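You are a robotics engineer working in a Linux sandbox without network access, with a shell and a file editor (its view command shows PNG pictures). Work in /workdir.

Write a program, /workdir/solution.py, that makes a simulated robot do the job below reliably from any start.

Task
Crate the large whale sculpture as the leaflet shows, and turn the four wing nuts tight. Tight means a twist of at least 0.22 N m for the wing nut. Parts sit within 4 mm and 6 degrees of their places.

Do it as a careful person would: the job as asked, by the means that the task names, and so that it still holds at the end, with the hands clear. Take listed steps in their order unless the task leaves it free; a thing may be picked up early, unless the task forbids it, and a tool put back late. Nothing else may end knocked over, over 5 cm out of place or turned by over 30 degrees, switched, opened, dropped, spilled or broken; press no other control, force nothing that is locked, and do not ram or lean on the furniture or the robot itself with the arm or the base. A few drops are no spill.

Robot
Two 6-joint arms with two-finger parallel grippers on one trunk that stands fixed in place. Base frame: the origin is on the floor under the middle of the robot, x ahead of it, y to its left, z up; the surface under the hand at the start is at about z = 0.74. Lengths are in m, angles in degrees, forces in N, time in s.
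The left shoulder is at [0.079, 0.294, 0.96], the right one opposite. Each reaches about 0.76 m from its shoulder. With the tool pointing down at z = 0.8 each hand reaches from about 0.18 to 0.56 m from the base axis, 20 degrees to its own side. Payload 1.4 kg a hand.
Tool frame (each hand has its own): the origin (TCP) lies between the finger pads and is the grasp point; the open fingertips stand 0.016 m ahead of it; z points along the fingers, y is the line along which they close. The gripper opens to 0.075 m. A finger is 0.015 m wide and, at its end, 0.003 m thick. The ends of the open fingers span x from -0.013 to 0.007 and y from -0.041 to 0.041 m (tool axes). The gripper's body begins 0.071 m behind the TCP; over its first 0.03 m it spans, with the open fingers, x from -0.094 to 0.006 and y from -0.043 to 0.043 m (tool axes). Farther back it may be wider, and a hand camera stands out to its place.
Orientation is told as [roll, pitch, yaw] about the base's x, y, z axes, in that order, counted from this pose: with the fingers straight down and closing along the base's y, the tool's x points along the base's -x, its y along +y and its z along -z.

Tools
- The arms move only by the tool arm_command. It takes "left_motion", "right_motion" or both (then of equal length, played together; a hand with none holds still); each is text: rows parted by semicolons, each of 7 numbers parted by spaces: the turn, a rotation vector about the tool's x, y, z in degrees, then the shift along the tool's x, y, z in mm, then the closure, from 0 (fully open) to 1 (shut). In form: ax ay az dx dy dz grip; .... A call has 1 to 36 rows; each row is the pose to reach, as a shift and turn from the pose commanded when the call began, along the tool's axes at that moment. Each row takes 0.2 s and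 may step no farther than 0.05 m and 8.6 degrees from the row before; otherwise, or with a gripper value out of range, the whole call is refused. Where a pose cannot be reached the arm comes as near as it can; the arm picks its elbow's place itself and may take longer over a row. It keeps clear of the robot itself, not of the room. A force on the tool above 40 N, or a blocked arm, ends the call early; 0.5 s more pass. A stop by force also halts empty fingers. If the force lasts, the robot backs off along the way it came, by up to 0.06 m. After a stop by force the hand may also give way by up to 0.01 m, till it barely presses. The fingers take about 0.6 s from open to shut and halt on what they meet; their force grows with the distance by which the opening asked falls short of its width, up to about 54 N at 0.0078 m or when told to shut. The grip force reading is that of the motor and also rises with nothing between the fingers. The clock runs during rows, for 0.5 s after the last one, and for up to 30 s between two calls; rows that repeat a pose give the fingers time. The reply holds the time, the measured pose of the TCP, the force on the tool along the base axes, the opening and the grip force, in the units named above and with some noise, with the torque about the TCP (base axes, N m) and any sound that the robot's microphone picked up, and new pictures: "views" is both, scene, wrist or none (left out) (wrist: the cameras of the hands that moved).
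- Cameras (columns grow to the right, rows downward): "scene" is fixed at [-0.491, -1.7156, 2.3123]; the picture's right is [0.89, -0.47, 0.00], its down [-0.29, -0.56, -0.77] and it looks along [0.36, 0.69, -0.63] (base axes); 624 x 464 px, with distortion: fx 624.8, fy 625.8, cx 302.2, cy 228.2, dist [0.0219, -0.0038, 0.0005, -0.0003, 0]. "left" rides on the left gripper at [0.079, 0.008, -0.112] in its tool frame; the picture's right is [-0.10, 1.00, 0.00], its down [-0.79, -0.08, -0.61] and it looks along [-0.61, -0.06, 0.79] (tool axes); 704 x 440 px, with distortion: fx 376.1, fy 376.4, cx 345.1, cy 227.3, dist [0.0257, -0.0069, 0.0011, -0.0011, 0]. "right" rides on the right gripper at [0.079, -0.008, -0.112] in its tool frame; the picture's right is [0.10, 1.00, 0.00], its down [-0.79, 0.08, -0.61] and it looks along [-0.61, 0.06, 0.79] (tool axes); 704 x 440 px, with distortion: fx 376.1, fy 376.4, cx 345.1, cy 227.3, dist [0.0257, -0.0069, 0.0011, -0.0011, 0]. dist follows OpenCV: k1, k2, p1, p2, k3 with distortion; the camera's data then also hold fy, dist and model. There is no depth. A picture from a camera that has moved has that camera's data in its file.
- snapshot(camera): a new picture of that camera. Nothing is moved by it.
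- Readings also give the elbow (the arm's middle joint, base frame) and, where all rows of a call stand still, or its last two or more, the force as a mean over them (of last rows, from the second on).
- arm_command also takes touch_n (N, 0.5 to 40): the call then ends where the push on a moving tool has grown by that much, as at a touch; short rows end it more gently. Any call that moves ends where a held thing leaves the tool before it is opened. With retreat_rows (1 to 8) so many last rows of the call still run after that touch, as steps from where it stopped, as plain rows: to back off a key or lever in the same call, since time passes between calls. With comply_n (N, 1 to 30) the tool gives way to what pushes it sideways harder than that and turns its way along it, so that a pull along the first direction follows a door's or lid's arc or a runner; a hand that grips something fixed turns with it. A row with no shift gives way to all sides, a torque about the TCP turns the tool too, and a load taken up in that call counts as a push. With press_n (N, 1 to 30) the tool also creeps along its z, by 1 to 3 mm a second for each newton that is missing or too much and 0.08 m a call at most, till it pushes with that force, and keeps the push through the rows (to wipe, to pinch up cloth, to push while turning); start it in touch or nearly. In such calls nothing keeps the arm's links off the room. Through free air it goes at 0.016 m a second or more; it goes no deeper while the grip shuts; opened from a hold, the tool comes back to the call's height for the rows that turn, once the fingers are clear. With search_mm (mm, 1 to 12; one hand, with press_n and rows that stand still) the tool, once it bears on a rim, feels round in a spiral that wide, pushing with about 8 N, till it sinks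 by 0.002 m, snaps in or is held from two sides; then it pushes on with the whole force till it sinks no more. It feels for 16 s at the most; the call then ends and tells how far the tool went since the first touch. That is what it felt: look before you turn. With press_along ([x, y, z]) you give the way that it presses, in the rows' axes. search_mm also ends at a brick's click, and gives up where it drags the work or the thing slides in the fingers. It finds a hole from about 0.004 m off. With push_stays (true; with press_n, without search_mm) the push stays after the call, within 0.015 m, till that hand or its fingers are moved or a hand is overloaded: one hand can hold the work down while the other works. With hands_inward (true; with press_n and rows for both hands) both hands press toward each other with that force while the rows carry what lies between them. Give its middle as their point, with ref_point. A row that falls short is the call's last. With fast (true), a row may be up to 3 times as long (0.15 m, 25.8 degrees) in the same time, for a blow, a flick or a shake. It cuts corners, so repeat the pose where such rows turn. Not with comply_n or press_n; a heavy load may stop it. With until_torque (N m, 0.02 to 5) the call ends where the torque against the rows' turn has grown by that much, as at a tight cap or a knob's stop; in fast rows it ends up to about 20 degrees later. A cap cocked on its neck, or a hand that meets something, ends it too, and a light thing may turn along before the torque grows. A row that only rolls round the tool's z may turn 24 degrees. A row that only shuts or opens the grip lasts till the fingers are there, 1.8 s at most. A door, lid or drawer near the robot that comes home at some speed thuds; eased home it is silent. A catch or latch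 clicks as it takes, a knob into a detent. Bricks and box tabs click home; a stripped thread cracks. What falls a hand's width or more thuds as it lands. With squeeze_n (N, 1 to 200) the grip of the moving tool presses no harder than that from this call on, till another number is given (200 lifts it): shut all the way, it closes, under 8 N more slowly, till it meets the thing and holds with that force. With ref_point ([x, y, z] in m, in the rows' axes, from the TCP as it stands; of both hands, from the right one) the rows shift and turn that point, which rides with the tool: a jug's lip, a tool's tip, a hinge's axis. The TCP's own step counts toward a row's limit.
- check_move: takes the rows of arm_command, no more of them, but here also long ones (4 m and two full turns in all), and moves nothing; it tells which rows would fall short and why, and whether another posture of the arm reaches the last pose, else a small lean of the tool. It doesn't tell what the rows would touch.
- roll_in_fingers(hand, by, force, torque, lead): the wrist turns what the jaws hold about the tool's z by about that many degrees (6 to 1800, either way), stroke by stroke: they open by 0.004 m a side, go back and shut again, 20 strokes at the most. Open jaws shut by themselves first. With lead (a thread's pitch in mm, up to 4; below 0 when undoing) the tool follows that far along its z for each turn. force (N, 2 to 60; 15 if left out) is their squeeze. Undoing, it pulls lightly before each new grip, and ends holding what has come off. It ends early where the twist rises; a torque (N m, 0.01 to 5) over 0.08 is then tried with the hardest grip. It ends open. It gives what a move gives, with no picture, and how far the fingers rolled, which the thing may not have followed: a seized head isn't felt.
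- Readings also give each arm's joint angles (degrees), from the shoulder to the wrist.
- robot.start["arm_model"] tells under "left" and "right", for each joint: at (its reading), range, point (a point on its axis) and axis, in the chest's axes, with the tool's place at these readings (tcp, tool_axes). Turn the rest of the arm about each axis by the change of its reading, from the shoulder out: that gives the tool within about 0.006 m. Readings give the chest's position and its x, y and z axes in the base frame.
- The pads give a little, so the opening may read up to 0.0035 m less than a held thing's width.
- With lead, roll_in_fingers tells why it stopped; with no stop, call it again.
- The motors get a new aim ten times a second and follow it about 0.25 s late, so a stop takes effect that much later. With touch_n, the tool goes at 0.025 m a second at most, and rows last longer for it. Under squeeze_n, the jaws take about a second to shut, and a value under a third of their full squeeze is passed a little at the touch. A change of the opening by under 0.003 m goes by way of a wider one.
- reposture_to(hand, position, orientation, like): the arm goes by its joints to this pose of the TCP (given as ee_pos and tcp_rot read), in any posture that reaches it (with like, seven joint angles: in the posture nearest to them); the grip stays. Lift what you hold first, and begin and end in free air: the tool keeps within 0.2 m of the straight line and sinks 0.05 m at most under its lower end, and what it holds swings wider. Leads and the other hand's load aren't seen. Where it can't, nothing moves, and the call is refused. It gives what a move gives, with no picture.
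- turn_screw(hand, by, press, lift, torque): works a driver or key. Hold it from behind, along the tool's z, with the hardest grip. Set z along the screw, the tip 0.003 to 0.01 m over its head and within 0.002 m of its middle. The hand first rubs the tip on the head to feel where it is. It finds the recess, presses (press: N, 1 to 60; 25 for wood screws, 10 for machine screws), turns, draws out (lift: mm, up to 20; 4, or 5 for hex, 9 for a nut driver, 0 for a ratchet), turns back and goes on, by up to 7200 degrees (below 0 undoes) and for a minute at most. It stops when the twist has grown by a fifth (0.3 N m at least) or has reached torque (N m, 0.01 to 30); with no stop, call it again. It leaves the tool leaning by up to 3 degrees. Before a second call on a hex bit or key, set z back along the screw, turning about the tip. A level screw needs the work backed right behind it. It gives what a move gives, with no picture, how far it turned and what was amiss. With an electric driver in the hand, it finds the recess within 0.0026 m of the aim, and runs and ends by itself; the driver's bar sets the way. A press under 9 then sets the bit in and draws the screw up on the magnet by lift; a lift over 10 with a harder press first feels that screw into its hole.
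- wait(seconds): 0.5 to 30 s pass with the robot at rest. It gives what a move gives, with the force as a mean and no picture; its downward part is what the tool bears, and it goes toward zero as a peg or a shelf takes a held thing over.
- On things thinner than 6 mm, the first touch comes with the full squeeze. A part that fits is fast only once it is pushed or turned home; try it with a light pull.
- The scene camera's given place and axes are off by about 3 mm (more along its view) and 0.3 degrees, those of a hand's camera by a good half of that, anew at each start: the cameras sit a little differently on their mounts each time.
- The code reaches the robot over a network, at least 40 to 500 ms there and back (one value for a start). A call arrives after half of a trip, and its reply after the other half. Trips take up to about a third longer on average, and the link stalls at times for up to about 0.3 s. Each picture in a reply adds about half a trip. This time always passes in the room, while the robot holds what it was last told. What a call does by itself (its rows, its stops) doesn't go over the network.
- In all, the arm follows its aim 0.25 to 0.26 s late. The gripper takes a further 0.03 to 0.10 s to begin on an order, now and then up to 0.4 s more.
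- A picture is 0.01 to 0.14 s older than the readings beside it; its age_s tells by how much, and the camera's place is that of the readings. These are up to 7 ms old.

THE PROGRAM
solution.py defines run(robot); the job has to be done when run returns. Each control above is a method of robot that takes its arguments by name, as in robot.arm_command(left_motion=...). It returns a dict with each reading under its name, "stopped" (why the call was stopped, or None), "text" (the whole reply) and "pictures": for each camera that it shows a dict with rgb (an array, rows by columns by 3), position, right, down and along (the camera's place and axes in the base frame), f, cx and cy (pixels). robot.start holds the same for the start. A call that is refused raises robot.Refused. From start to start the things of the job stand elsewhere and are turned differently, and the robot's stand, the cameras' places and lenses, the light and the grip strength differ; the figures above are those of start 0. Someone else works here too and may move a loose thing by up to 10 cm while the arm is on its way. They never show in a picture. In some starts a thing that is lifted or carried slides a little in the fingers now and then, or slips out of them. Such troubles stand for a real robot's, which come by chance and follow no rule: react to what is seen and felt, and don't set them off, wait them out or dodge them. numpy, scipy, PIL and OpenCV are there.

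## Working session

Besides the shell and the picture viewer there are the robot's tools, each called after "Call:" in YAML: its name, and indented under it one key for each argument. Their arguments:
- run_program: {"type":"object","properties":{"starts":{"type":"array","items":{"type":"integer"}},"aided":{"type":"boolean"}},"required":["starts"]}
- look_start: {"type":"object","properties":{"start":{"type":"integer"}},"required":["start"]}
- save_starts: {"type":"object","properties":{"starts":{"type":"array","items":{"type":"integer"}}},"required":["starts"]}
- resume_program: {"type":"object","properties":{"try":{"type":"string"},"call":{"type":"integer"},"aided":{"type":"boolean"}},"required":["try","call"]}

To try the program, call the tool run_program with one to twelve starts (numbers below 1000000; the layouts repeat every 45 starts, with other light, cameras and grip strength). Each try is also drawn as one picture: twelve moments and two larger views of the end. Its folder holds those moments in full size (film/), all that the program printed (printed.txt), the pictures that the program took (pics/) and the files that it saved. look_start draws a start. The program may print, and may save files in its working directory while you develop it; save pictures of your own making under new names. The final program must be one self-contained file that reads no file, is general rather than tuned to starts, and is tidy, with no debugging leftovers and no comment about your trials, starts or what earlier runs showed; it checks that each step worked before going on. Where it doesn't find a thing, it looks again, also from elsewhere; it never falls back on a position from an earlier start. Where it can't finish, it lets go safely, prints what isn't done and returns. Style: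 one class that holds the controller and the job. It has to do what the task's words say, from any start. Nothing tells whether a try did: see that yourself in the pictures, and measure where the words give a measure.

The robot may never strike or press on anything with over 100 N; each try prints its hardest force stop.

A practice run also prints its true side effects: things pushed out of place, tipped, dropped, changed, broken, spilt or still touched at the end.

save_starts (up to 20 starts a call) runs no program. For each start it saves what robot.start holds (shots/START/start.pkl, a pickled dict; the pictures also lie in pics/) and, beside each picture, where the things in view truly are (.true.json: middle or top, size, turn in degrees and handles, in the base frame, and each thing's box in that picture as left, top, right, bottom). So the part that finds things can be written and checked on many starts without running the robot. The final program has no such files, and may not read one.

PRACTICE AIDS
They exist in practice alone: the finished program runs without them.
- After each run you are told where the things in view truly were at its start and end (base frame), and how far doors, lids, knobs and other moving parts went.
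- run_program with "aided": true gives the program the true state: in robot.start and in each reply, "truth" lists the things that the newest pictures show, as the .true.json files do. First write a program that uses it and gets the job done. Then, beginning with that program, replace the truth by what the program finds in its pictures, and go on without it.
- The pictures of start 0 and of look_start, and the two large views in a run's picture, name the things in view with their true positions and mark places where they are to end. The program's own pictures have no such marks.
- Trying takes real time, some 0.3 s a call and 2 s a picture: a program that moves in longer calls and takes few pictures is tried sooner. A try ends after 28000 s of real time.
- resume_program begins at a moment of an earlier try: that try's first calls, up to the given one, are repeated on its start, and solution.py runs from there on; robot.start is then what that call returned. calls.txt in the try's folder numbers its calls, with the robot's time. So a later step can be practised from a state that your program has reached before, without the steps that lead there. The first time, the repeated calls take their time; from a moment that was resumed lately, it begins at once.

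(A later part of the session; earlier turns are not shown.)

```bash
cd /workdir && sed -n 1,420p src/g_job.py
```

```text
# ---------------------------------------------------------------- the controller and the job

BENCH = np.array([[-260, -600], [268, 580]]) * MM       # where the loose parts may lie
OPEN = 0.075
STANDOFF = 0.035                                        # how far back along the fingers a grasp begins
PLAY = 0.011                                            # how much wider than a part the fingers come to it
FELL_SHORT = "it fell short"
SQUEEZE = 30                                            # the cost of a grasp at which the hand may brush something
PARKED = np.radians([-8, -22, 106, 78, 90, 0])
AROUND_NUT = 0.052                                      # the opening at which the fingers pass round a nut's wings
TIGHT = 0.4                                             # N m beyond a nut's running twist; the job asks for 0.22
ROLL = 12 * DEG                                         # how far a flat part leans as it is fed into its seat
# How it is fed in by its two low corners: the rows that each stage takes; the corners' heights, their gaps to the side wall
# and the first one's gap to the end wall (mm); the share of the roll; the first one's push on the end wall, on the side wall
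# and downward, and the second one's on the side wall and downward (N).
DIP = np.array([(0, 6.0, 14.0, 3, 3.0, 2.5, 1.0, 0.0, 0.0, 0.0, 0.0, 0.0),
                (2, 2.0, 10.0, 3, 3.0, 2.5, 1.0, 0.0, 0.0, 0.0, 0.0, 0.0),
                (2, -1.5, 7.0, 3, 3.0, 2.5, 1.0, 0.0, 0.0, 0.8, 0.0, 0.0),
                (1, -1.5, 7.0, 3, 3.0, 2.5, 1.0, 0.0, 0.0, 0.8, 0.0, 0.0),
                (2, -3.5, 5.5, 0, 2.5, 2.5, 1.0, 0.0, 1.8, 0.8, 0.0, 0.0),
                (1, -3.5, 5.5, 0, 2.5, 2.5, 1.0, 0.0, 1.8, 0.8, 0.0, 0.0),
                (2, -4.0, 5.0, 0, 2.5, 2.5, 1.0, 0.0, 0.6, 1.2, 0.0, 0.0),
                (2, -4.0, 5.0, 0, 2.5, 0.0, 1.0, 1.8, 0.4, 0.4, 0.0, 0.0),
                (1, -4.0, 5.0, 0, 2.5, 0.0, 1.0, 1.8, 0.4, 0.4, 0.0, 0.0),
                (3, -4.0, -1.5, 0, 2.5, 0.0, 1.0, 0.8, 0.4, 0.6, 0.0, 0.6),
                (2, -4.0, -3.5, 0, 0.0, 0.0, 1.0, 0.4, 0.4, 0.6, 1.5, 0.7),
                (1, -4.0, -3.5, 0, 0.0, 0.0, 1.0, 0.4, 0.4, 0.6, 1.5, 0.7),
                (3, -6.0, -6.0, 0, 0.0, 0.0, 0.5, 0.0, 0.4, 1.0, 0.4, 1.0),
                (3, -12.0, -12.0, 0, 0.0, 0.0, 0.0, 0.0, 0.0, 0.7, 0.0, 0.7),
                (1, -12.0, -12.0, 0, 0.0, 0.0, 0.0, 0.0, 0.0, 0.7, 0.0, 0.7)])
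NO_MOVE = Record(cost=np.inf)


def cheaper(*moves):
    return min(moves, key=lambda move: move.cost)


class Crater:
    def __init__(self, robot):
        self.robot, self.kit, self.room, self.stand = robot, make_kit(), room_shape(), stand_shape()
        self.steps = make_steps(self.kit)
        self.arms = [Record(name=name, side=side, at=k * ARM_STATES, balls=hand_balls(side), q=None, play=np.zeros(6),
                            sag=np.zeros(6), grip=0.0, held=None, mat=None, lookouts=lookouts(side))
                     for k, (name, side) in enumerate((("left", -1), ("right", 1)))]
        self.left, self.right = self.arms
        self.x = np.tile(np.concatenate([mean for mean, _ in ERRORS]), 2)
        self.P = np.diag(np.tile(np.concatenate([sd for _, sd in ERRORS]), 2) ** 2)
        for axis, (where, doubt) in enumerate(((0.46, 0.07), (-0.07, 0.08), (0.74 - TABLE * MM, 0.004))):
            both = [arm.at + ROOT.start + axis for arm in self.arms]
            self.x[both] = -where
            self.P[np.ix_(both, both)] += doubt ** 2
        self.things, self.ghosts, self.floor = [], [], TABLE * MM
        self.base = self.add_thing(self.kit.base, pose(), np.zeros((6, 6)))
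        self.read(robot.start)
        for arm in self.arms:
            arm.aim = chain(arm.side, arm.q)[6]
            self.find_mount(arm, robot.start["pictures"][arm.name])

    # ------------------------------------------------------------ readings and the filter

    def call(self, control, **arguments):
        reply = getattr(self.robot, control)(**arguments)
        self.read(reply)
        return reply

    def read(self, reply):
        """Takes in the readings; the joint angles are rounded, so the tool's pose is used to refine them."""
        for arm in self.arms:
            q = np.radians(np.delete(reply[arm.name + "_joint angles"], 2))
            R = Rotation.from_euler("xyz", reply[arm.name + "_tcp_rot"], degrees=True).as_matrix() * (-1, 1, -1)
            frames = chain(arm.side, q)
            weights = np.repeat([1 / (0.05 * MM), 1 / (0.03 * DEG)], 3)
            A = np.vstack([jacobian(arm.side, frames) * weights[:, None], np.eye(6) * weights[3]])
            miss = offset(frames[6], pose(reply[arm.name + "_ee_pos"], R)) * weights
            q = q + np.linalg.lstsq(A, np.r_[miss, np.zeros(6)], rcond=None)[0]
            if arm.q is not None:
                self.note_motion(arm, q - arm.q)
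            arm.q, arm.width = q, reply[arm.name + "_gripper_width"]
            arm.force = np.array(reply.get(arm.name + "_mean force", reply[arm.name + "_wrist_force"]))
            arm.torque = np.array(reply[arm.name + "_torque"])

    def note_motion(self, arm, step):
        """The joints' play is taken up against the motion, and what held only for the last posture fades."""
        step = np.where(np.abs(step) > 0.06 * DEG, step, 0)
        arm.play = np.clip(arm.play - step / (0.3 * DEG), -1, 1)
        keep, local = np.exp(-norm(step) / (40 * DEG)), np.arange(LOCAL.start, LOCAL.stop) + arm.at
        self.x[local] *= keep
        self.P[local] *= keep
        self.P[:, local] *= keep
        self.P[local, local] += (1 - keep ** 2) * ERRORS[1][1] ** 2

    def add_thing(self, part, T, cov):
        thing = Record(part=part, at=len(self.P), arm=None, seat=None, lost=False, stopovers=0,
                       grudges=np.zeros(2 * len(part.grasps)))
        self.P = np.pad(self.P, (0, 6))
        self.things.append(thing)
        self.reset(thing, T, cov)
        return thing

    def reset(self, thing, T, cov, arm=None):
        """Forgets what was known of the thing's pose; T is in the tool's frame if an arm holds it."""
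        own = slice(thing.at, thing.at + 6)
        self.P[own], self.P[:, own] = 0, 0
        self.P[own, own] = cov
        thing.T, thing.arm = T, arm

    def joint_errors(self, arm, q):
        """How far the joints are from their readings, and what each of the filter's terms adds to that."""
        torque = weight_torques(arm.side, chain(arm.side, q), arm.held.part.weight if arm.held else 0.0)
        terms = np.stack(np.broadcast_arrays(1.0, 1.0, arm.play, torque, np.tanh(torque / 0.05)), -2)
        return (terms * self.x[arm.at:arm.at + ROOT.start].reshape(5, 6)).sum(-2), terms

    def root(self, arm):
        errors = self.x[arm.at:][ROOT]
        return shifted(swung(pose(), errors[3:], shoulder(arm.side)), errors[:3])

    def frames(self, arm, q=None):
        """The true frames of the arm's joints and of its tool at the readings q."""
        q = arm.q if q is None else q
        root = self.root(arm)
        frames = [root @ F for F in chain(arm.side, q + self.joint_errors(arm, q)[0])]
        return frames[:6] + [nudge(frames[6], self.x[arm.at:][TOOL])]

    def tool(self, arm, q=None):
        return self.frames(arm, q)[6]

    def readings_for(self, arm, T):
        """The readings at which the tool is truly at T; not finite where it cannot get there."""
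        q = joints_for(arm.side, inv(self.root(arm)) @ T @ inv(nudge(pose(), self.x[arm.at:][TOOL])))
        return q - self.joint_errors(arm, q)[0]

    def tool_jacobian(self, arm):
        """How the filter's state nudges the tool, in its own axes."""
        frames, H = self.frames(arm), np.zeros((6, len(self.P)))
        own = H[:, arm.at:arm.at + ARM_STATES]
        own[:, :ROOT.start] = np.tile(jacobian(arm.side, frames), 5) * self.joint_errors(arm, arm.q)[1].ravel()
        own[:, ROOT] = adjoint(inv(frames[6]) @ pose(frames[0][:3, 3]))
        own[:, TOOL] = np.eye(6)
        return H

    def where(self, thing):
        return self.tool(thing.arm) @ thing.T if thing.arm else thing.T

    def sight_jacobian(self, arm, thing):
        """How the filter's state nudges the thing as the arm's camera sees it, in the thing's axes."""
        H = np.zeros((6, len(self.P)))
        H[:, thing.at:thing.at + 6] = np.eye(6)
        if thing.arm is not arm:
            H -= adjoint(inv(self.where(thing)) @ self.tool(arm)) @ self.tool_jacobian(arm)
            if thing.arm:
                H += adjoint(inv(thing.T)) @ self.tool_jacobian(thing.arm)
        return H

    def update(self, H, S, step, info):
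        """The Kalman update for a sighting whose nudge had the covariance S and came out as step."""
        gain = np.linalg.solve(S, H @ self.P).T
        change = gain @ step
        self.P = self.P - gain @ (S - np.linalg.inv(np.linalg.inv(S) + info)) @ gain.T
        self.P = (self.P + self.P.T) / 2
        self.x = self.x + change[:len(self.x)]
        for thing in self.things:
            thing.T = nudge(thing.T, change[thing.at:thing.at + 6])

    # ------------------------------------------------------------ seeing

    def find_mount(self, arm, picture):
        """Finds where the camera sits on the hand from the open fingers in its picture."""
        u, _, v = np.linalg.svd(np.c_[picture["right"], picture["down"], picture["along"]])
        view, shape, doubt = make_view(picture), fingertip_shape(), spread(2.2, 0.01)
        view.T = inv(arm.aim) @ pose(picture["position"], u @ v)
        start = climb(lambda tries, blur: self.support([view], shape, tries, blur), pose(), doubt, (6, 4, 2, 1))[0]
        fit = fit_shape([view], shape, pose(), doubt, (), (4, 3, 2), start)
        arm.mount = view.T = inv(fit.T) @ view.T if fit.share > 0.7 else view.T
        arm.lens = Record(f=view.f, c=view.c, dist=view.dist, free=view.free & 1 - silhouette(view, finger_bodies(0), 12))

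    def picture(self, arm):
        """A new view from the arm's camera, with the robot's own parts masked."""
        for _ in range(4):
            before = np.array([a.q for a in self.arms])
            reply = self.call("arm_command", views="wrist", **{arm.name + "_motion": f"0 0 0 0 0 0 {arm.grip:.3f}"})
            if np.abs([a.q for a in self.arms] - before).max() < 0.2 * DEG:
                break
        view = make_view(reply["pictures"][arm.name])
        view.arm = arm
        view.T = self.tool(arm) @ arm.mount
        bodies = [apply(self.tool(arm), corners) for corners in finger_bodies(arm.width)]
        view.free &= 1 - silhouette(view, bodies, 5)
        other = self.other(arm)
        middles, radii = self.balls(other, other.q, other.width)
        view.free &= 1 - silhouette(view, middles[:, None] + radii[:, None, None] * CUBE * 0.85, 6)
        rows, columns = np.indices(view.free.shape)
        rays = np.dstack([(np.dstack([columns, rows]) - view.c) / view.f, np.ones(rows.shape)]) @ view.T[:3, :3].T
        view.free &= ~self.under_platform(arm, view.T[:3, 3], rays)
        return view

    def under_platform(self, arm, eyes, rays):
        """Which downward rays meet the robot's own platform, which stands out over the bench."""
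        x, _, z = apply(self.root(arm), PLATFORM_EDGE)
        return (rays[..., 2] < 0) & (eyes[..., 2] > z) & ((x - eyes[..., 0]) * rays[..., 2] < (z - eyes[..., 2]) * rays[..., 0])

    def other(self, arm):
        return self.right if arm is self.left else self.left

    def scenery(self, *but):
        return [(t.part.shape, self.where(t)) for t in self.things if not any(t is b for b in but)]

    def track(self, view, thing, least=0.6, start=None):
        """Fits a thing to the newest view; if enough of its edges are there, the filter learns from it."""
        arm, shape = view.arm, thing.part.shape
        view.T = self.tool(arm) @ arm.mount
        T, others, H = self.where(thing), self.scenery(thing), self.sight_jacobian(arm, thing)
        S = H @ self.P @ H.T + spread(0.08, 0.03)
        points, tangents = visible_edges(view, shape, T, others)
        if len(points) < 12:
            return Record(found=False, share=0.0, seen=0.0)
        J = pixel_jacobian(view, points, trace(view, points, tangents, T)[1], T)
        doubt = np.sqrt(((J @ S) * J).sum(1).mean())
        fits = [fit_shape([view], shape, T, S, others, (5, 3, 2, 2) if doubt > 1 else (3, 2, 2), start)]
        if start is None and fits[0].share < 0.92:
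            cov = 4 * S + spread(0.3, 0.03)
            sizes, ways = np.linalg.eigh(np.linalg.cholesky(cov).T @ J.T @ J @ np.linalg.cholesky(cov) / len(J))
            ways = (np.linalg.cholesky(cov) @ ways / np.sqrt(np.maximum(sizes, 1))).T[-3:]
            starts = [nudge(T, way * pixels_off) for way in ways for pixels_off in (3, -3)]
            mask = view.free & 1 - self.cover(view, thing)
            blurs = [blur for blur in (8, 4, 2) if blur < 3 * max(doubt, 0.7)] + [1]
            starts.append(climb(lambda tries, blur: self.support([view], shape, tries, blur, [mask]), T, cov, blurs)[0])
            fits += [fit_shape([view], shape, T, cov, others, (3, 2, 2), start) for start in starts]
        for fit in fits:
            fit.step = offset(T, fit.T)
            fit.surprise = fit.step @ np.linalg.solve(S, fit.step)
        fit = max(fits, key=lambda f: f.share - 0.001 * f.surprise)
        fit.found = fit.share > least + 0.002 * fit.surprise and fit.seen > 10
        if fit.found:
            if fit.surprise > 25:
                self.doubt(arm, thing, fit.surprise / 12)
                return self.track(view, thing, least, fit.T)
            info = fit.info * min(1.0, (100 / fit.seen) ** 0.5) * fit.share ** 6
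            self.update(H, S, fit.step, info @ np.linalg.inv(np.eye(6) + spread(0.05, 0.02) @ info))
        return fit

    def doubt(self, arm, thing, factor):
        """Widens the filter's doubt about an arm and a thing after a sighting that it did not expect."""
        scale = np.ones(len(self.P))
        scale[arm.at:arm.at + ARM_STATES] = scale[thing.at:thing.at + 6] = factor ** 0.5
        self.P = self.P * np.outer(scale, scale)

    def cover(self, view, thing):
        """The mask of the things that are nearer to the camera than this one, or stand on it."""
        eye = view.T[:3, 3]
        far = np.inf if thing is self.base else norm(apply(self.where(thing), thing.part.shape.middle) - eye)
        bodies = [apply(T, corners) for shape, T in self.scenery(thing, self.base) for corners in shape.corners]
        return silhouette(view, [body for body in bodies if norm(body.mean(0) - eye) < far])

    @staticmethod
    def support(views, shape, tries, blur, masks=None):
        """How well the views bear out the shape's edges at each of the poses in tries."""
        found = [edge_support(v, shape, tries, blur, masks and masks[k]) for k, v in enumerate(views)]
        strength, number = np.sum(found, 0)
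        return strength / (number + 0.25)

    def colours(self, view):
        """Masks of the bench's green mat and of the parts' colours, judged against the mat's own tint."""
        if not hasattr(view, "masks"):
            red, blue, light = tints(view)
            green = (red < -0.04) & (blue < 0.06) & (light > 3.6) & (view.free > 0)
            if green.sum() > 20000 or view.arm.mat is None:
                view.arm.mat = [np.median(image[green]) for image in (red, blue, light)]
            red, blue, light = red - view.arm.mat[0], blue - view.arm.mat[1], light - view.arm.mat[2]
            masks = dict(mat=(red < 0.09) & (blue < 0.1) & (light > -1.0) & (light < 0.5),
                         wood=(red > 0.14) & (blue < 0.1) & (red < 0.95), red=red > 0.62,
                         grey=(red > 0.08) & (red < 0.5) & (blue > -0.08 + 0.2 * red))
            view.masks = {name: mask.astype(np.uint8) & view.free for name, mask in masks.items()}
            view.masks["mat"] = cv2.erode(view.masks["mat"], np.ones((5, 5), np.uint8))
        return view.masks

    def detect(self, views, part, rests, area, count=1, but=(), level=TABLE * MM):
        """Searches the views for parts of one kind that rest in the area and are not yet known; the best come first."""
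        shape, others = part.shape, self.scenery(*but)
        pitch = float(np.clip(norm(shape.half) / 12, 3.5 * MM, 7 * MM))
        bodies = [body for s, P in others for corners in s.corners if (body := apply(P, corners))[:, 2].max() > level + 2 * MM]
        blank = [view.free & 1 - silhouette(view, bodies, 1) for view in views]
        tries = []
        for rest in rests:
            reach = norm(apply(rest, np.vstack(shape.corners))[:, :2]).max()
            period = part.period if rest is part.rests[0] else 2 * np.pi
            yaws = np.arange(0, period, np.clip(1.5 * pitch / reach, 3 * DEG, 15 * DEG))
            tries.append(self.plausible(views, blank, part, grid(area, pitch, level), about(2, yaws) @ rest))
        tries = np.concatenate(tries)
        scores = np.zeros((len(views), len(tries)))
        for k, (view, mask) in enumerate(zip(views, blank)):
            own = self.colour_votes([view], [mask], part, apply(tries, shape.core[:10]))[0] > 0.45
            if own.any():
                strength, number = edge_support(view, shape, tries[own], 3, mask, 60)
                scores[k, own] = (strength - 0.3 * number) / (number + 0.3)
        total, found = (np.maximum(scores, 0) ** 2).sum(0), []
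        for _ in range(4 * count + 6 if len(tries) else 0):
            best = total.argmax()
            if total[best] < 0.01 or sum(fit.share > 0.85 for fit in found) >= count:
                break
            T, k = tries[best], scores[:, best].argmax()
            total[norm(offset(T, tries) / np.repeat([2.5 * pitch, 0.5], 3)) < 1] = 0
            fit = self.rate(views, blank, part, self.refine(views[k], part, T, pitch, others, blank[k]), others)
            rivals = [f for f in found if distance(shape, apply(inv(f.T) @ fit.T, shape.core)).min() < 1 * MM]
            if fit.share > 0.78 and fit.merit > max([8] + [f.merit for f in rivals]):
                found = [f for f in found if not any(f is rival for rival in rivals)] + [fit]
                if fit.share > 0.85:
                    total[distance(shape, apply(inv(fit.T) @ tries, shape.core[:8])).min(1) < 4 * MM] = 0
        return sorted(found, key=lambda f: -f.merit)[:count]

    def colour_votes(self, views, blank, part, points):
        """For sets of points within a part: the best share of its colour in any view, and the worst share of mat."""
        votes = []
        for view, mask in zip(views, blank):
            at = cells(view, project(view, points))
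            masks = self.colours(view)
            votes.append([(masks[part.colour][at] & mask[at]).mean(-1), masks["mat"][at].mean(-1)])
        return np.max(votes, 0)

    def plausible(self, views, blank, part, places, turns):
        """The poses, of all turns at all places, at which the pictures show the part's colour."""
        core = apply(turns, part.shape.core)
        central = core[0, np.argmin(norm(core[0, :, :2]))] * EZ
        ring = central + np.c_[circle(0.25 * part.shape.half[:2].min(), n=5), np.zeros(5)]
        coloured, mat = self.colour_votes(views, blank, part, places[:, None] + ring)
        places = places[(coloured > 0.1) & (mat < 0.7)]
        tries = []
        for T, points in zip(turns, core):
            left = places
            for count, least, most in ((5, 0.3, 0.5), (16, 0.5, 0.26)):
                coloured, mat = self.colour_votes(views, blank, part, left[:, None] + points[:count])
                left = left[(coloured > least) & (mat < most)]
            tries.append(shifted(T, left))
        return np.concatenate(tries)

    def refine(self, view, part, T, pitch, others, mask):
        """Fits a rough find to a view."""
        shape = part.shape
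        swing = min(pitch / norm(shape.half[:2]) / DEG, 12)
        rise, tilt = (1.0, 0.3) if T[2, 2] > 0.9 else (4.0, 4.0)
        cov = spread(np.array([pitch / MM, pitch / MM, rise]), np.array([tilt, tilt, swing]), T[:3, :3].T)
        start = climb(lambda tries, blur: self.support([view], shape, tries, blur, [mask]), T, cov, (2, 1), 120)[0]
        return fit_shape([view], shape, T, 2 * cov, others, (3, 2, 2), start).T

    def rate(self, views, blank, part, T, others):
        """Weighs what all views say for the pose T and for those that look nearly like it, and gives the best."""
        shape, cov, fits = part.shape, spread(2.2, 0.7), []
        for view, mask in zip(views, blank):
            if len(visible_edges(view, shape, T, others)[0]) > 25:
                start = climb(lambda tries, blur: self.support([view], shape, tries, blur, [mask]), T, cov, (3, 1), 100)[0]
                near = max((fit_shape([view], shape, T, cov, others, (3, 2), s) for s in (start, T)), key=lambda f: f.share)
                fits.append([fit_shape([view], shape, near.T @ guise, cov, others, (2,)) for guise in part.guises])
        if not fits:
            return Record(T=T, merit=0.0, share=0.0, lead=0.0)
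        seen, share = np.moveaxis([[(f.seen, f.share) for f in row] for row in fits], -1, 0)
        merits = (seen * (share - 0.6)).sum(0)
        k = merits.argmax()
        weights = seen[:, k] * share[:, k] ** 6 + 1e-9
        T = T @ part.guises[k]
        T = nudge(T, weights @ offset(T, np.array([row[k].T for row in fits])) / weights.sum())
        return Record(T=T, merit=merits[k], share=seen[:, k] @ share[:, k] / (seen[:, k].sum() + 1),
                      lead=merits[k] - np.delete(merits, k).max(initial=0))

    @staticmethod
    def resting(T, shift_mm, turn_deg):
        """The covariance of a thing that rests on something level."""
        return spread(np.array([shift_mm, shift_mm, 0.4]), np.array([0.25, 0.25, turn_deg]), T[:3, :3].T)

    def find_base(self, view):
        """Searches one view for the base while the arm's errors are still unknown."""
        shape, H = self.kit.base.shape, self.sight_jacobian(view.arm, self.base)
        S = H @ self.P @ H.T + spread(1, 0.1)
        tries = nudge(pose(), np.random.default_rng(0).standard_normal((30000, 6)) @ np.linalg.cholesky(S).T * 1.1)
        coloured, mat = self.colour_votes([view], [view.free], self.kit.base, apply(tries, PLATE_POINTS))
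        tries = tries[(coloured > 0.35) & (mat < 0.15)]
        if not len(tries):
            return False
        scores = self.support([view], shape, tries, 8)
        near = np.linalg.inv(np.linalg.inv(S) + np.linalg.inv(spread(np.array([8, 8, 15]), np.array([3, 3, 3]))))
        fits = []
        for _ in range(10):
            T = tries[scores.argmax()]
            scores[norm(tries[:, :2, 3] - T[:2, 3]) < 12 * MM] = 0
            start = climb(lambda tries, blur: self.support([view], shape, tries, blur), T, near, (6, 4, 3, 2))[0]
            fits.append(fit_shape([view], shape, pose(), S, (), (6, 4, 3, 2, 2), start))
        best = max(fits, key=lambda f: f.share * f.seen / (f.seen + 100))
        return best.seen > 200 and self.track(view, self.base, 0.6, best.T).found

    # ------------------------------------------------------------ keeping clear

    def balls(self, arm, q, width, held=False):
        """Balls that cover the hand and forearm at the readings q, with points on what the hand holds."""
        frames = self.frames(arm, q)
        local, radii = spread_hand(arm.balls, width)
        if held and arm.held:
            shape = arm.held.part.shape
            skin = np.vstack([*shape.corners, shape.edges[::3, :3]])
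            local, radii = np.vstack([local, apply(arm.held.T, skin)]), np.r_[radii, np.zeros(len(skin))]
        middles, more = arm_balls(frames)
        return np.concatenate([apply(frames[6], local), middles], -2), np.r_[radii, more]

    def clearance(self, arm, q, width, scenery, held=False, beside=None):
        """The least gap, up to 40 mm, between the arm and anything else, for each posture in q.
        beside holds the postures of the other arm to reckon with, if not its present one."""
        middles, radii = self.balls(arm, q, width, held)
        gaps = gaps_to([(self.room, pose()), (self.stand, self.root(arm)), *scenery], middles, radii, 40 * MM)
        gaps = np.minimum(gaps, middles[..., 2] - self.floor - radii + 1 * MM).min(-1)
        # The robot keeps its own distance from its body, and goes by its readings in that.
        local, sizes = spread_hand(arm.balls[::3], width)
        gaps = np.minimum(gaps, gaps_to([(self.stand, pose())], apply(chain(arm.side, q)[6], local), sizes + 8 * MM, 40 * MM).min(-1))
        other = self.other(arm)
        others, sizes = self.balls(other, np.atleast_2d(other.q if beside is None else beside), other.width, True)
        mine, its = (radii > 7 * MM) | (radii < 2 * MM), (sizes > 7 * MM) | (sizes < 2 * MM)
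        apart = cdist(others[:, its].reshape(-1, 3), middles[..., mine, :].reshape(-1, 3)) - np.tile(sizes[its], len(others))[:, None]
        return np.minimum(gaps, (apart.min(0).reshape(*gaps.shape, -1) - radii[mine]).min(-1) - 20 * MM)

    def obstacles(self, *but):
        return self.scenery(*but, *[a.held for a in self.arms if a.held]) + self.ghosts
```

```bash
cd /workdir && sed -n 421,780p src/g_job.py
```

```text
    # ------------------------------------------------------------ moving

    def send(self, arm, aims, grip=None, **options):
        """Sends joint aims as rows. Returns why the motion was stopped, if it was."""
        arm.grip = arm.grip if grip is None else grip
        poses = chain(arm.side, np.array(aims))[6]
        while len(poses):
            steps = offset(arm.aim, poses[:36])
            turned = np.cumsum(norm(offset(np.concatenate([[arm.aim], poses[:len(steps) - 1]]), poses[:36])[:, 3:]))
            steps = steps[turned < 175 * DEG]
            rows = np.c_[steps[:, 3:] / DEG, steps[:, :3] / MM, np.full(len(steps), arm.grip)]
            text = ";".join(" ".join(f"{v:.3f}" for v in row) for row in rows)
            reply = self.call("arm_command", **{arm.name + "_motion": text}, **options)
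            short = "out of reach" in reply["text"] and np.abs(steps).max() > 1e-4
            if reply["stopped"] or short:
                arm.aim = chain(arm.side, arm.q)[6]
                self.feel_hold(arm)
                return reply["stopped"] or FELL_SHORT
            arm.aim, poses = poses[len(steps) - 1], poses[len(steps):]
        return None

    def aim_of(self, arm):
        return joints_for(arm.side, arm.aim)

    def follow(self, arm, path, pace=45 * MM, grip=None, hold=0, **options):
        """Goes along a path of readings, at most pace a row."""
        path = np.vstack([arm.q, path])
        poses = chain(arm.side, path)[6]
        steps = offset(poses[:-1], poses[1:])
        pace = np.broadcast_to(pace, len(path))[1:]
        turns = np.maximum(norm(steps[:, 3:]), np.abs(np.diff(path, axis=0)).max(1))
        time = np.r_[0, np.cumsum(np.maximum(norm(steps[:, :3]) / pace, turns / (pace / MM * 0.11 + 2) / DEG))]
        count = max(1, int(np.ceil(time[-1] + min(time[-1] // 2, 2))))
        marks = np.cumsum(np.minimum(np.minimum(np.arange(1, count + 1), np.arange(count, 0, -1)), 3))
        rows = np.stack([np.interp(marks / marks[-1] * time[-1], time, joint) for joint in path.T], 1)
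        rows[-1] = path[-1]
        return self.drive(arm, rows, grip, hold, **options)

    def drive(self, arm, rows, grip=None, hold=0, push=None, wait=False, **options):
        """Goes through readings, one a row, aiming ahead of each joint by what its friction holds it back.
        push holds the force and torque, about the TCP, that the hand is to bear on something with in each row.
        With wait, the fingers are set before the arm moves."""
        aims, first, way = [], arm.q, np.clip((self.aim_of(arm) - arm.q - arm.sag) / friction(arm.side, arm.q), -1, 1)
        for last, q in zip([first, *rows], rows):
            way = np.where(np.abs(q - last) > 0.04 * DEG, np.sign(q - last), 0.7 * way if len(rows) == 1 else way)
            aims.append(q + arm.sag + friction(arm.side, q) * way)
        if push is not None:
            for k, wrench in enumerate(np.broadcast_to(push, (len(rows), 6))):
                frames = self.frames(arm, rows[k])
                aims[k] = aims[k] + (wrench.reshape(2, 3) @ frames[6][:3, :3]).ravel() @ jacobian(arm.side, frames) / STIFFNESS
        aims = self.within_limits(arm, aims + aims[-1:] * hold, 3 if options.get("fast") else 1)
        stopped = self.send(arm, [self.aim_of(arm)] * bool(wait) + aims, grip, **options)
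        if push is None and not stopped:
            self.learn_sag(arm, np.where(np.abs(arm.q - first) > 0.15 * DEG, way, np.nan))
        return stopped

    def within_limits(self, arm, aims, stride):
        """The aims, with more of them where a step would be too long for one row."""
        result, last = [], self.aim_of(arm)
        for q in aims:
            q = within_range(arm.side, q)
            step = offset(chain(arm.side, last)[6], chain(arm.side, q)[6])
            count = int(max(norm(step[:3]) / (48 * MM), norm(step[3:]) / (8.3 * DEG)) / stride) + 1
            result += [last + (q - last) * (k + 1) / count for k in range(count)]
            last = q
        return result

    def learn_sag(self, arm, way):
        """What is left of the aim's lead beside friction is the load's doing."""
        lead, trail = self.aim_of(arm) - arm.q, friction(arm.side, arm.q)
        moving = np.where(np.isnan(way), arm.sag, lead - trail * np.nan_to_num(way))
        arm.sag = np.clip(arm.sag + 0.3 * (moving - arm.sag), lead - 1.5 * trail, lead + 1.5 * trail).clip(-1.5 * DEG, 1.5 * DEG)

    def line(self, arm, goal, start=None):
        """The readings along the straight way of the tool to a goal."""
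        start = self.tool(arm) if start is None else start
        step = offset(start, goal)
        count = 2 + int(max(norm(step[:3]) / (8 * MM), norm(step[3:]) / (4 * DEG)))
        return self.readings_for(arm, nudge(start, np.outer(np.arange(1, count + 1) / count, step)))

    def slide(self, arm, goal, pace=15 * MM, **options):
        return self.follow(arm, self.line(arm, goal), pace, **options)

    def settle(self, arm, goal, within, point=(0, 0, 0), tries=5):
        """Corrects the tool till a point that rides with it is within so many metres of where it belongs."""
        for attempt in range(tries + 1):
            miss = norm((apply(self.tool(arm), point) - apply(goal, point)) * (1, 1, 0.5))
            if miss < within or attempt == tries:
                return miss
            self.follow(arm, self.readings_for(arm, goal), 6 * MM)

    def set_opening(self, arm, width, **options):
        return self.send(arm, [self.aim_of(arm)], float(np.clip(1 - width / OPEN, 0, 1)), **options)

    def raised(self, arm, q):
        """Postures above and behind q through which the arm may come to it or leave it."""
        T, result = self.tool(arm, q), []
        inward = unit((self.frames(arm, q)[0][:3, 3] - T[:3, 3]) * (1, 1, 0))
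        for height in (T[2, 3] + 0.05, T[2, 3] + 0.11, 0.27):
            tries = shifted(T, EZ * max(height - T[2, 3], 0.02) + np.outer(np.arange(-2, 12) * 0.02, inward))
            postures = self.readings_for(arm, tries)
            costs = strain(postures) + np.abs(np.arange(-2, 12)) * 0.15
            if np.isfinite(costs.min()):
                result.append(postures[costs.argmin()])
        return result

    def escape(self, arm, q, width, scenery):
        """Small steps from the readings q toward open space."""
        ways = unit([(x, y, z) for x in (-1, 0, 1) for y in (-1, 0, 1) for z in (0, 1, 3) if x or y or z]) * 0.021
        path, gap = [q], self.clearance(arm, q, width, scenery, True)
        while gap < 25 * MM and len(path) < 7:
            tries = self.readings_for(arm, shifted(self.tool(arm, path[-1]), np.multiply.outer((1 / 3, 2 / 3, 1), ways)))
            gaps = self.clearance(arm, tries, width, scenery, True)
            usable = np.isfinite(strain(tries[-1])) & (gaps.min(0) > gap - 1 * MM)
            if not usable.any():
                break
            best = np.where(usable, gaps.mean(0) + 0.3 * ways[:, 2], -np.inf).argmax()
            path, gap = path + [tries[-1, best]], gaps[-1, best]
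        return path

    def detours(self, arm, q, width, scenery):
        """A few postures round the readings q toward which the room grows fastest."""
        sizes = np.outer(np.linspace(0.3, 2, 300), np.radians([8, 8, 8, 12, 12, 15]))
        steps = np.random.default_rng(0).standard_normal((300, 6)) * sizes
        steps = steps[np.isfinite(strain(q + steps))]
        gaps = self.clearance(arm, q + np.multiply.outer((0.15, 0.3, 0.6, 1), steps), width, scenery, True)
        return q + steps[np.argsort(-gaps.sum(0) - 3 * gaps.min(0))[:3]]

    def route(self, arm, goal, width):
        """The shortest of some ways through joint space that keeps clear, with the gap at each of its steps."""
        scenery, start = self.obstacles(), arm.q
        ends = self.tool(arm, np.array([start, goal]))[:, :3, 3]
        gaps_at_ends = self.clearance(arm, np.array([start, goal]), width, scenery, True)
        middles, known = [[], *[[np.radians([a, 5, 75, 75, 90, a])] for a in (0, 30)]], {}

        def leg(a, b):
            key = (a.tobytes(), b.tobytes())
            if key not in known:
                length = norm(np.subtract(*self.tool(arm, np.array([a, b]))[:, :3, 3]))
                count = 2 + int(max(np.abs(b - a).max() / (3 * DEG), length / 0.012))
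                path = a + np.outer(np.arange(1, count + 1) / count, b - a)
                gaps = self.clearance(arm, path, width, scenery, True)
                away = norm(self.tool(arm, path)[:, None, :3, 3] - ends)
                wanted = np.minimum((gaps_at_ends - 3 * MM + 0.2 * away).min(1), 28 * MM)
                known[key] = Record(path=path, gaps=gaps, spare=(gaps - wanted).min())
            return known[key]

        def exits(end, wide):
            firsts = [[end], self.escape(arm, end, width, scenery)]
            firsts = firsts[:1 + (len(firsts[1]) > 1)] + [[end, q] for q in (self.detours(arm, end, width, scenery) if wide else ())]
            return [first + more for first in firsts for more in [[]] + [[q] for q in self.raised(arm, first[-1])]]

        spare, best = -np.inf, None
        for wide in (False, True):
            outs, ins = exits(start, wide), exits(goal, wide)
            ways = [a + m + b[::-1] for a in outs for b in ins for m in middles]
            ways.sort(key=lambda way: norm(np.diff(way, axis=0) * (1, 1, 1, 0.6, 0.5, 0.3)).sum() + 0.05 * len(way))
            for way in ways:
                pairs = list(zip(way, way[1:]))
                if spare < 0 and all(leg(a, b).spare > spare for a, b in [pairs[-1], *pairs]):
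                    best = [leg(a, b) for a, b in pairs]
                    spare = min(part.spare for part in best)
            gaps = np.concatenate([part.gaps for part in best])
            if spare >= 0 or gaps.min() >= min(4 * MM, gaps_at_ends.min() - 3 * MM):
                return np.vstack([part.path for part in best]), gaps
        raise RuntimeError("there is no clear way for the " + arm.name + " arm")

    def make_room(self, arm, postures):
        """Parks the other arm if it is in the way of these postures."""
        near, parked = (self.clearance(arm, postures, OPEN, [], True, beside) for beside in (None, PARKED))
        if (near < np.minimum(parked, 15 * MM)).any() and not self.other(arm).held:
            self.park(self.other(arm))

    def travel(self, arm, goal, width=None):
        """Goes to the readings goal by a clear way, slowly where it is narrow, with the fingers set to a width first."""
        other, load, width = self.other(arm), arm.held, arm.width if width is None else width
        if goal is not PARKED:
            self.make_room(arm, goal)
        change, widest = not arm.held and abs(width - arm.width) > 2 * MM, max(width, arm.width)
        if change and self.clearance(arm, arm.q, widest, self.obstacles()) < 4 * MM:
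            self.follow(arm, self.escape(arm, arm.q, widest, self.obstacles()), 12 * MM)
        for last in (goal is PARKED or self.parked(other) or other.held, True):
            try:
                path, gaps = self.route(arm, goal, width)
                pace = np.clip(8 * MM + 1.1 * np.r_[gaps[0], gaps], 12 * MM, 45 * MM)
                if stopped := self.follow(arm, path, pace, 1 - width / OPEN if change else None, wait=change):
                    raise RuntimeError(f"the {arm.name} arm was stopped on its way: {stopped}")
                return self.arrive(arm, goal)
            except RuntimeError:
                if last or arm.held is not load:
                    raise
                self.park(other)

    def arrive(self, arm, goal):
        """An arm that ends a free motion far from its goal has lost track of its aim, and takes it up anew."""
        if norm(self.tool(arm)[:3, 3] - self.tool(arm, goal)[:3, 3]) > 12 * MM and norm(arm.force) < 7:
            arm.aim, arm.sag = chain(arm.side, arm.q)[6], np.zeros(6)
            self.follow(arm, [goal], 10 * MM)

    @staticmethod
    def parked(arm):
        return np.abs(PARKED - arm.q).max() < 4 * DEG

    def park(self, arm):
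        """Folds the arm out of the way at its own side."""
        if not self.parked(arm):
            self.travel(arm, PARKED)

    def vantage(self, arm, points, ranges, slant, beside=None):
        """The best posture, or None, from which the camera sees these points; slant gives the cost of each line of sight."""
        target, other = points.mean(0), self.other(arm)
        heading = np.arctan2(*(target - self.frames(arm)[0][:3, 3])[1::-1])
        turns = np.array([tool_turn(heading / DEG + yaw, tilt) for yaw in range(-105, 106, 15) for tilt in range(-20, 56, 10)])
        ray = arm.mount[:3, :3] @ unit([*((np.array((345, 95)) - arm.lens.c) / arm.lens.f), 1])
        tries = np.concatenate([pose(target - turns @ (arm.mount[:3, 3] + r * ray), turns) for r in ranges])
        postures = np.vstack([arm.q, self.readings_for(arm, tries)])
        postures = postures[np.isfinite(strain(postures))]
        cameras = self.tool(arm, postures) @ arm.mount
        sights = target - cameras[:, :3, 3]
        costs = (strain(postures) + slant(unit(sights)) + 0.1 * norm(postures - arm.q) + 0.2 * (norm(postures - arm.q) > 0)
                 + 4 * np.maximum(norm(sights) - ranges[0], 0))
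        shown = self.sight(arm, cameras, points) > 0
        order = np.argsort(costs + 4 * (1 - shown.mean(1)))[:120]
        order = order[self.clearance(arm, postures[order], 0.02, self.obstacles(), True, beside) > 25 * MM]
        middles, radii = self.balls(other, other.q if beside is None else np.atleast_2d(beside)[-1], other.width)
        for k in order:
            eye = cameras[k, :3, 3]
            rays = unit(points - eye)
            along = np.clip((middles - eye) @ rays.T, 0, norm(points - eye))
            shown[k] &= (norm(middles[:, None] - eye - along[..., None] * rays) > radii[:, None] + 3 * MM).all(0)
            for shape, T in self.obstacles():
                shown[k] &= ~hidden(shape, apply(inv(T), eye), apply(inv(T), points))
        order = order[shown[order].any(1)]
        return postures[min(order, key=lambda k: costs[k] + 4 * (1 - shown[k].mean()))] if len(order) else None

    def look_at(self, arm, points, ranges):
        """Takes the camera to a good place above some points; the view, or None if there is no such place."""
        goal = self.vantage(arm, np.atleast_2d(points), ranges, lambda sights: 4 * (1 + sights[:, 2]), PARKED)
        if goal is None:
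            return None
        self.park(self.other(arm))
        self.travel(arm, goal, None if arm.held else 0.0)
        return self.picture(arm)

    # ------------------------------------------------------------ finding things

    def scan(self, points, wishes):
        """Takes the view that shows the most of the points that are wished for, and lessens the wish for these."""
        options = []
        for arm in self.arms:
            cameras = self.tool(arm, arm.lookouts) @ arm.mount
            some = np.flatnonzero(wishes > 0.02 * wishes.max())[::1 + len(points) // 500]
            gains = self.sight(arm, cameras, points[some]) @ wishes[some]
            way = norm(arm.lookouts - arm.q) + 2.0 * (not self.parked(self.other(arm)))
            options += [(gains[k] / (1 + 0.15 * way[k]), arm, arm.lookouts[k]) for k in np.argsort(-gains)[:60]]
        for _, arm, goal in sorted(options, key=lambda option: -option[0]):
            if self.clearance(arm, goal, 0.0, self.obstacles(), True, PARKED) > 30 * MM:
                self.park(self.other(arm))
                self.travel(arm, goal, None if arm.held else 0.0)
                view = self.picture(arm)
                self.track(view, self.base)
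                view.T = self.tool(arm) @ arm.mount
                shown = np.minimum(2 * self.sight(arm, view.T, points), 1)
                for shape, T in self.scenery():
                    shown[hidden(shape, apply(inv(T), view.T[:3, 3]), apply(inv(T), points))] *= 0.4
                wishes *= 1 - 0.8 * shown
                return view
        raise RuntimeError("no arm can get to a place to look from")

    def sight(self, arm, cameras, points):
        """How well each camera pose shows each point past the shut fingers, from 0 to 1."""
        local = apply(inv(cameras), points)
        steep = (cameras[..., None, 2, 3] - points[:, 2]) / norm(local)
        inside = arm.lens.free[cells(arm.lens, pixels(arm.lens, local))] * (local[..., 2] > 0.05)
        inside *= ~self.under_platform(arm, cameras[..., None, :3, 3], points - cameras[..., None, :3, 3])
        return inside * np.clip(0.36 / norm(local), 0, 1) ** 2 * steep ** 2

    def keep_high(self, high):
        """While a tall thing may stand anywhere, the hands stay above its height."""
        self.floor = (TABLE + 90 * high) * MM

    def first_sight(self, arm):
        """Looks for the base, to learn the arm's errors."""
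        for x, y, reach in ((0, 0, 0.45), (-0.06, -0.09, 0.45), (0.06, 0.09, 0.45), (0.08, -0.08, 0.35), (-0.08, 0.08, 0.35)):
            view = self.look_at(arm, (x, y, 0), (reach, reach + 0.05, reach - 0.05))
            if view and self.find_base(view):
                return
        raise RuntimeError("the " + arm.name + " hand's camera does not find the base")

    def inspect(self, views, parts, near, reach):
        """Takes a close look at the likeliest place, within about reach of near, that is neither bare nor explained."""
        points = grid(self.bench, 4 * MM, (TABLE + 3) * MM)
        bodies = [apply(T, corners) for shape, T in self.scenery() for corners in shape.corners]
        worth, coloured = 1.0 * (gaps_to([(self.room, pose()), *self.scenery()], points, 0.0, 8 * MM) > 5 * MM), False
        for view in views:
            at, masks, known = cells(view, project(view, points)), self.colours(view), silhouette(view, bodies, 3)
            shown = (view.free[at] > 0) & (known[at] == 0)
            coloured = coloured | shown & np.any([masks[part.colour][at] for part in parts], 0)
            worth *= (1 - masks["mat"][at]) * np.where(shown & (norm(points - view.T[:3, 3]) < 0.28), 0.15, 1)
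            worth *= np.where(norm(points - getattr(view, "target", EZ)) < 0.03, 0.1, 1)
        image = (worth * (0.3 + coloured)).reshape(len(np.unique(points[:, 1])), -1)
        worth = (cv2.GaussianBlur(image, (0, 0), 1.8) - 0.7 * cv2.GaussianBlur(image, (0, 0), 9)).ravel()
        target = points[(worth * np.exp(-(norm(points[:, :2] - near[:2]) / reach) ** 2)).argmax()]
        for arm in self.arms if target[1] > 0.06 else self.arms[::-1]:
            if view := self.look_at(arm, target + CUBE * (0.02, 0.02, 0), (0.21, 0.26, 0.32, 0.4)):
                self.track(view, self.base)
                view.T, view.target = self.tool(arm) @ arm.mount, target
                return views.append(view)

    def survey(self):
        """Looks over the bench till all parts are found; those that are not count as lost."""
        kit, points = self.kit, grid(BENCH, 15 * MM, (TABLE + 2) * MM)
        wishes, views, missing = 1.0 * (distance(kit.base.shape, points) > 0), [], []
        self.keep_high(True)
        for arm in self.arms:
            self.first_sight(arm)
        for looks in (9, 1, 2, 2, 2, 2):
            views += [self.scan(points, wishes) for _ in range(looks)]
            for _ in range(2 if missing else 0):
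                self.inspect(views, missing, np.zeros(3), 0.5)
            fine = grid(BENCH, 5 * MM, TABLE * MM)
            bare = np.any([self.colours(view)["mat"][cells(view, project(view, fine))] for view in views], 0)
            self.bench = np.percentile(fine[bare, :2], (0.3, 99.7), 0)
            missing = self.identify(views)
            self.keep_high(any(part is not kit.nut for part in missing))
            if not missing:
                break
            inside = (np.clip(points[:, :2], *self.bench) == points[:, :2]).all(1)
            mat = np.any([self.colours(view)["mat"][cells(view, project(view, points))] for view in views], 0)
            wishes = np.where(mat, 0.05, 1) * inside * (gaps_to(self.scenery(), points, 0.0, 8 * MM) > 5 * MM) * (wishes + 0.05)
        self.keep_high(False)
        for name, (filled, empty) in kit.racks.items():
            if among(filled, missing):
                raise LookupError("the rack of " + name + " slats cannot be found")
            rack = self.of_kind(filled)[0]
            rack.part = empty
            for place in rack_places():
                self.add_thing(getattr(kit, name), rack.T @ place, self.resting(rack.T, 3, 1))
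        for part in missing:
            self.add_thing(part, pose(-EZ), spread(1, 1)).lost = True

    def identify(self, views):
        """Searches the views for the parts that are not yet known, the large ones first; gives those still missing."""
        kit = self.kit
        wanted = [(kit.racks["long"][0], 1), (kit.racks["short"][0], 1), (kit.lid, 1), (kit.whale, 1), (kit.post, 4),
                  (kit.cradle, 2), (kit.nut, 4)]
        for part, count in wanted:
            for rests in (part.rests[:1], part.rests[1:]):
                missing = count - len(self.of_kind(part))
                for fit in self.detect(views, part, rests, self.bench + [[-0.015], [0.015]], missing) if missing and rests else ():
                    self.add_thing(part, fit.T, self.resting(fit.T, 3, 2))
        return [part for part, count in wanted for _ in range(count - len(self.of_kind(part)))]

    def of_kind(self, part):
        return [thing for thing in self.things if thing.part is part]
```

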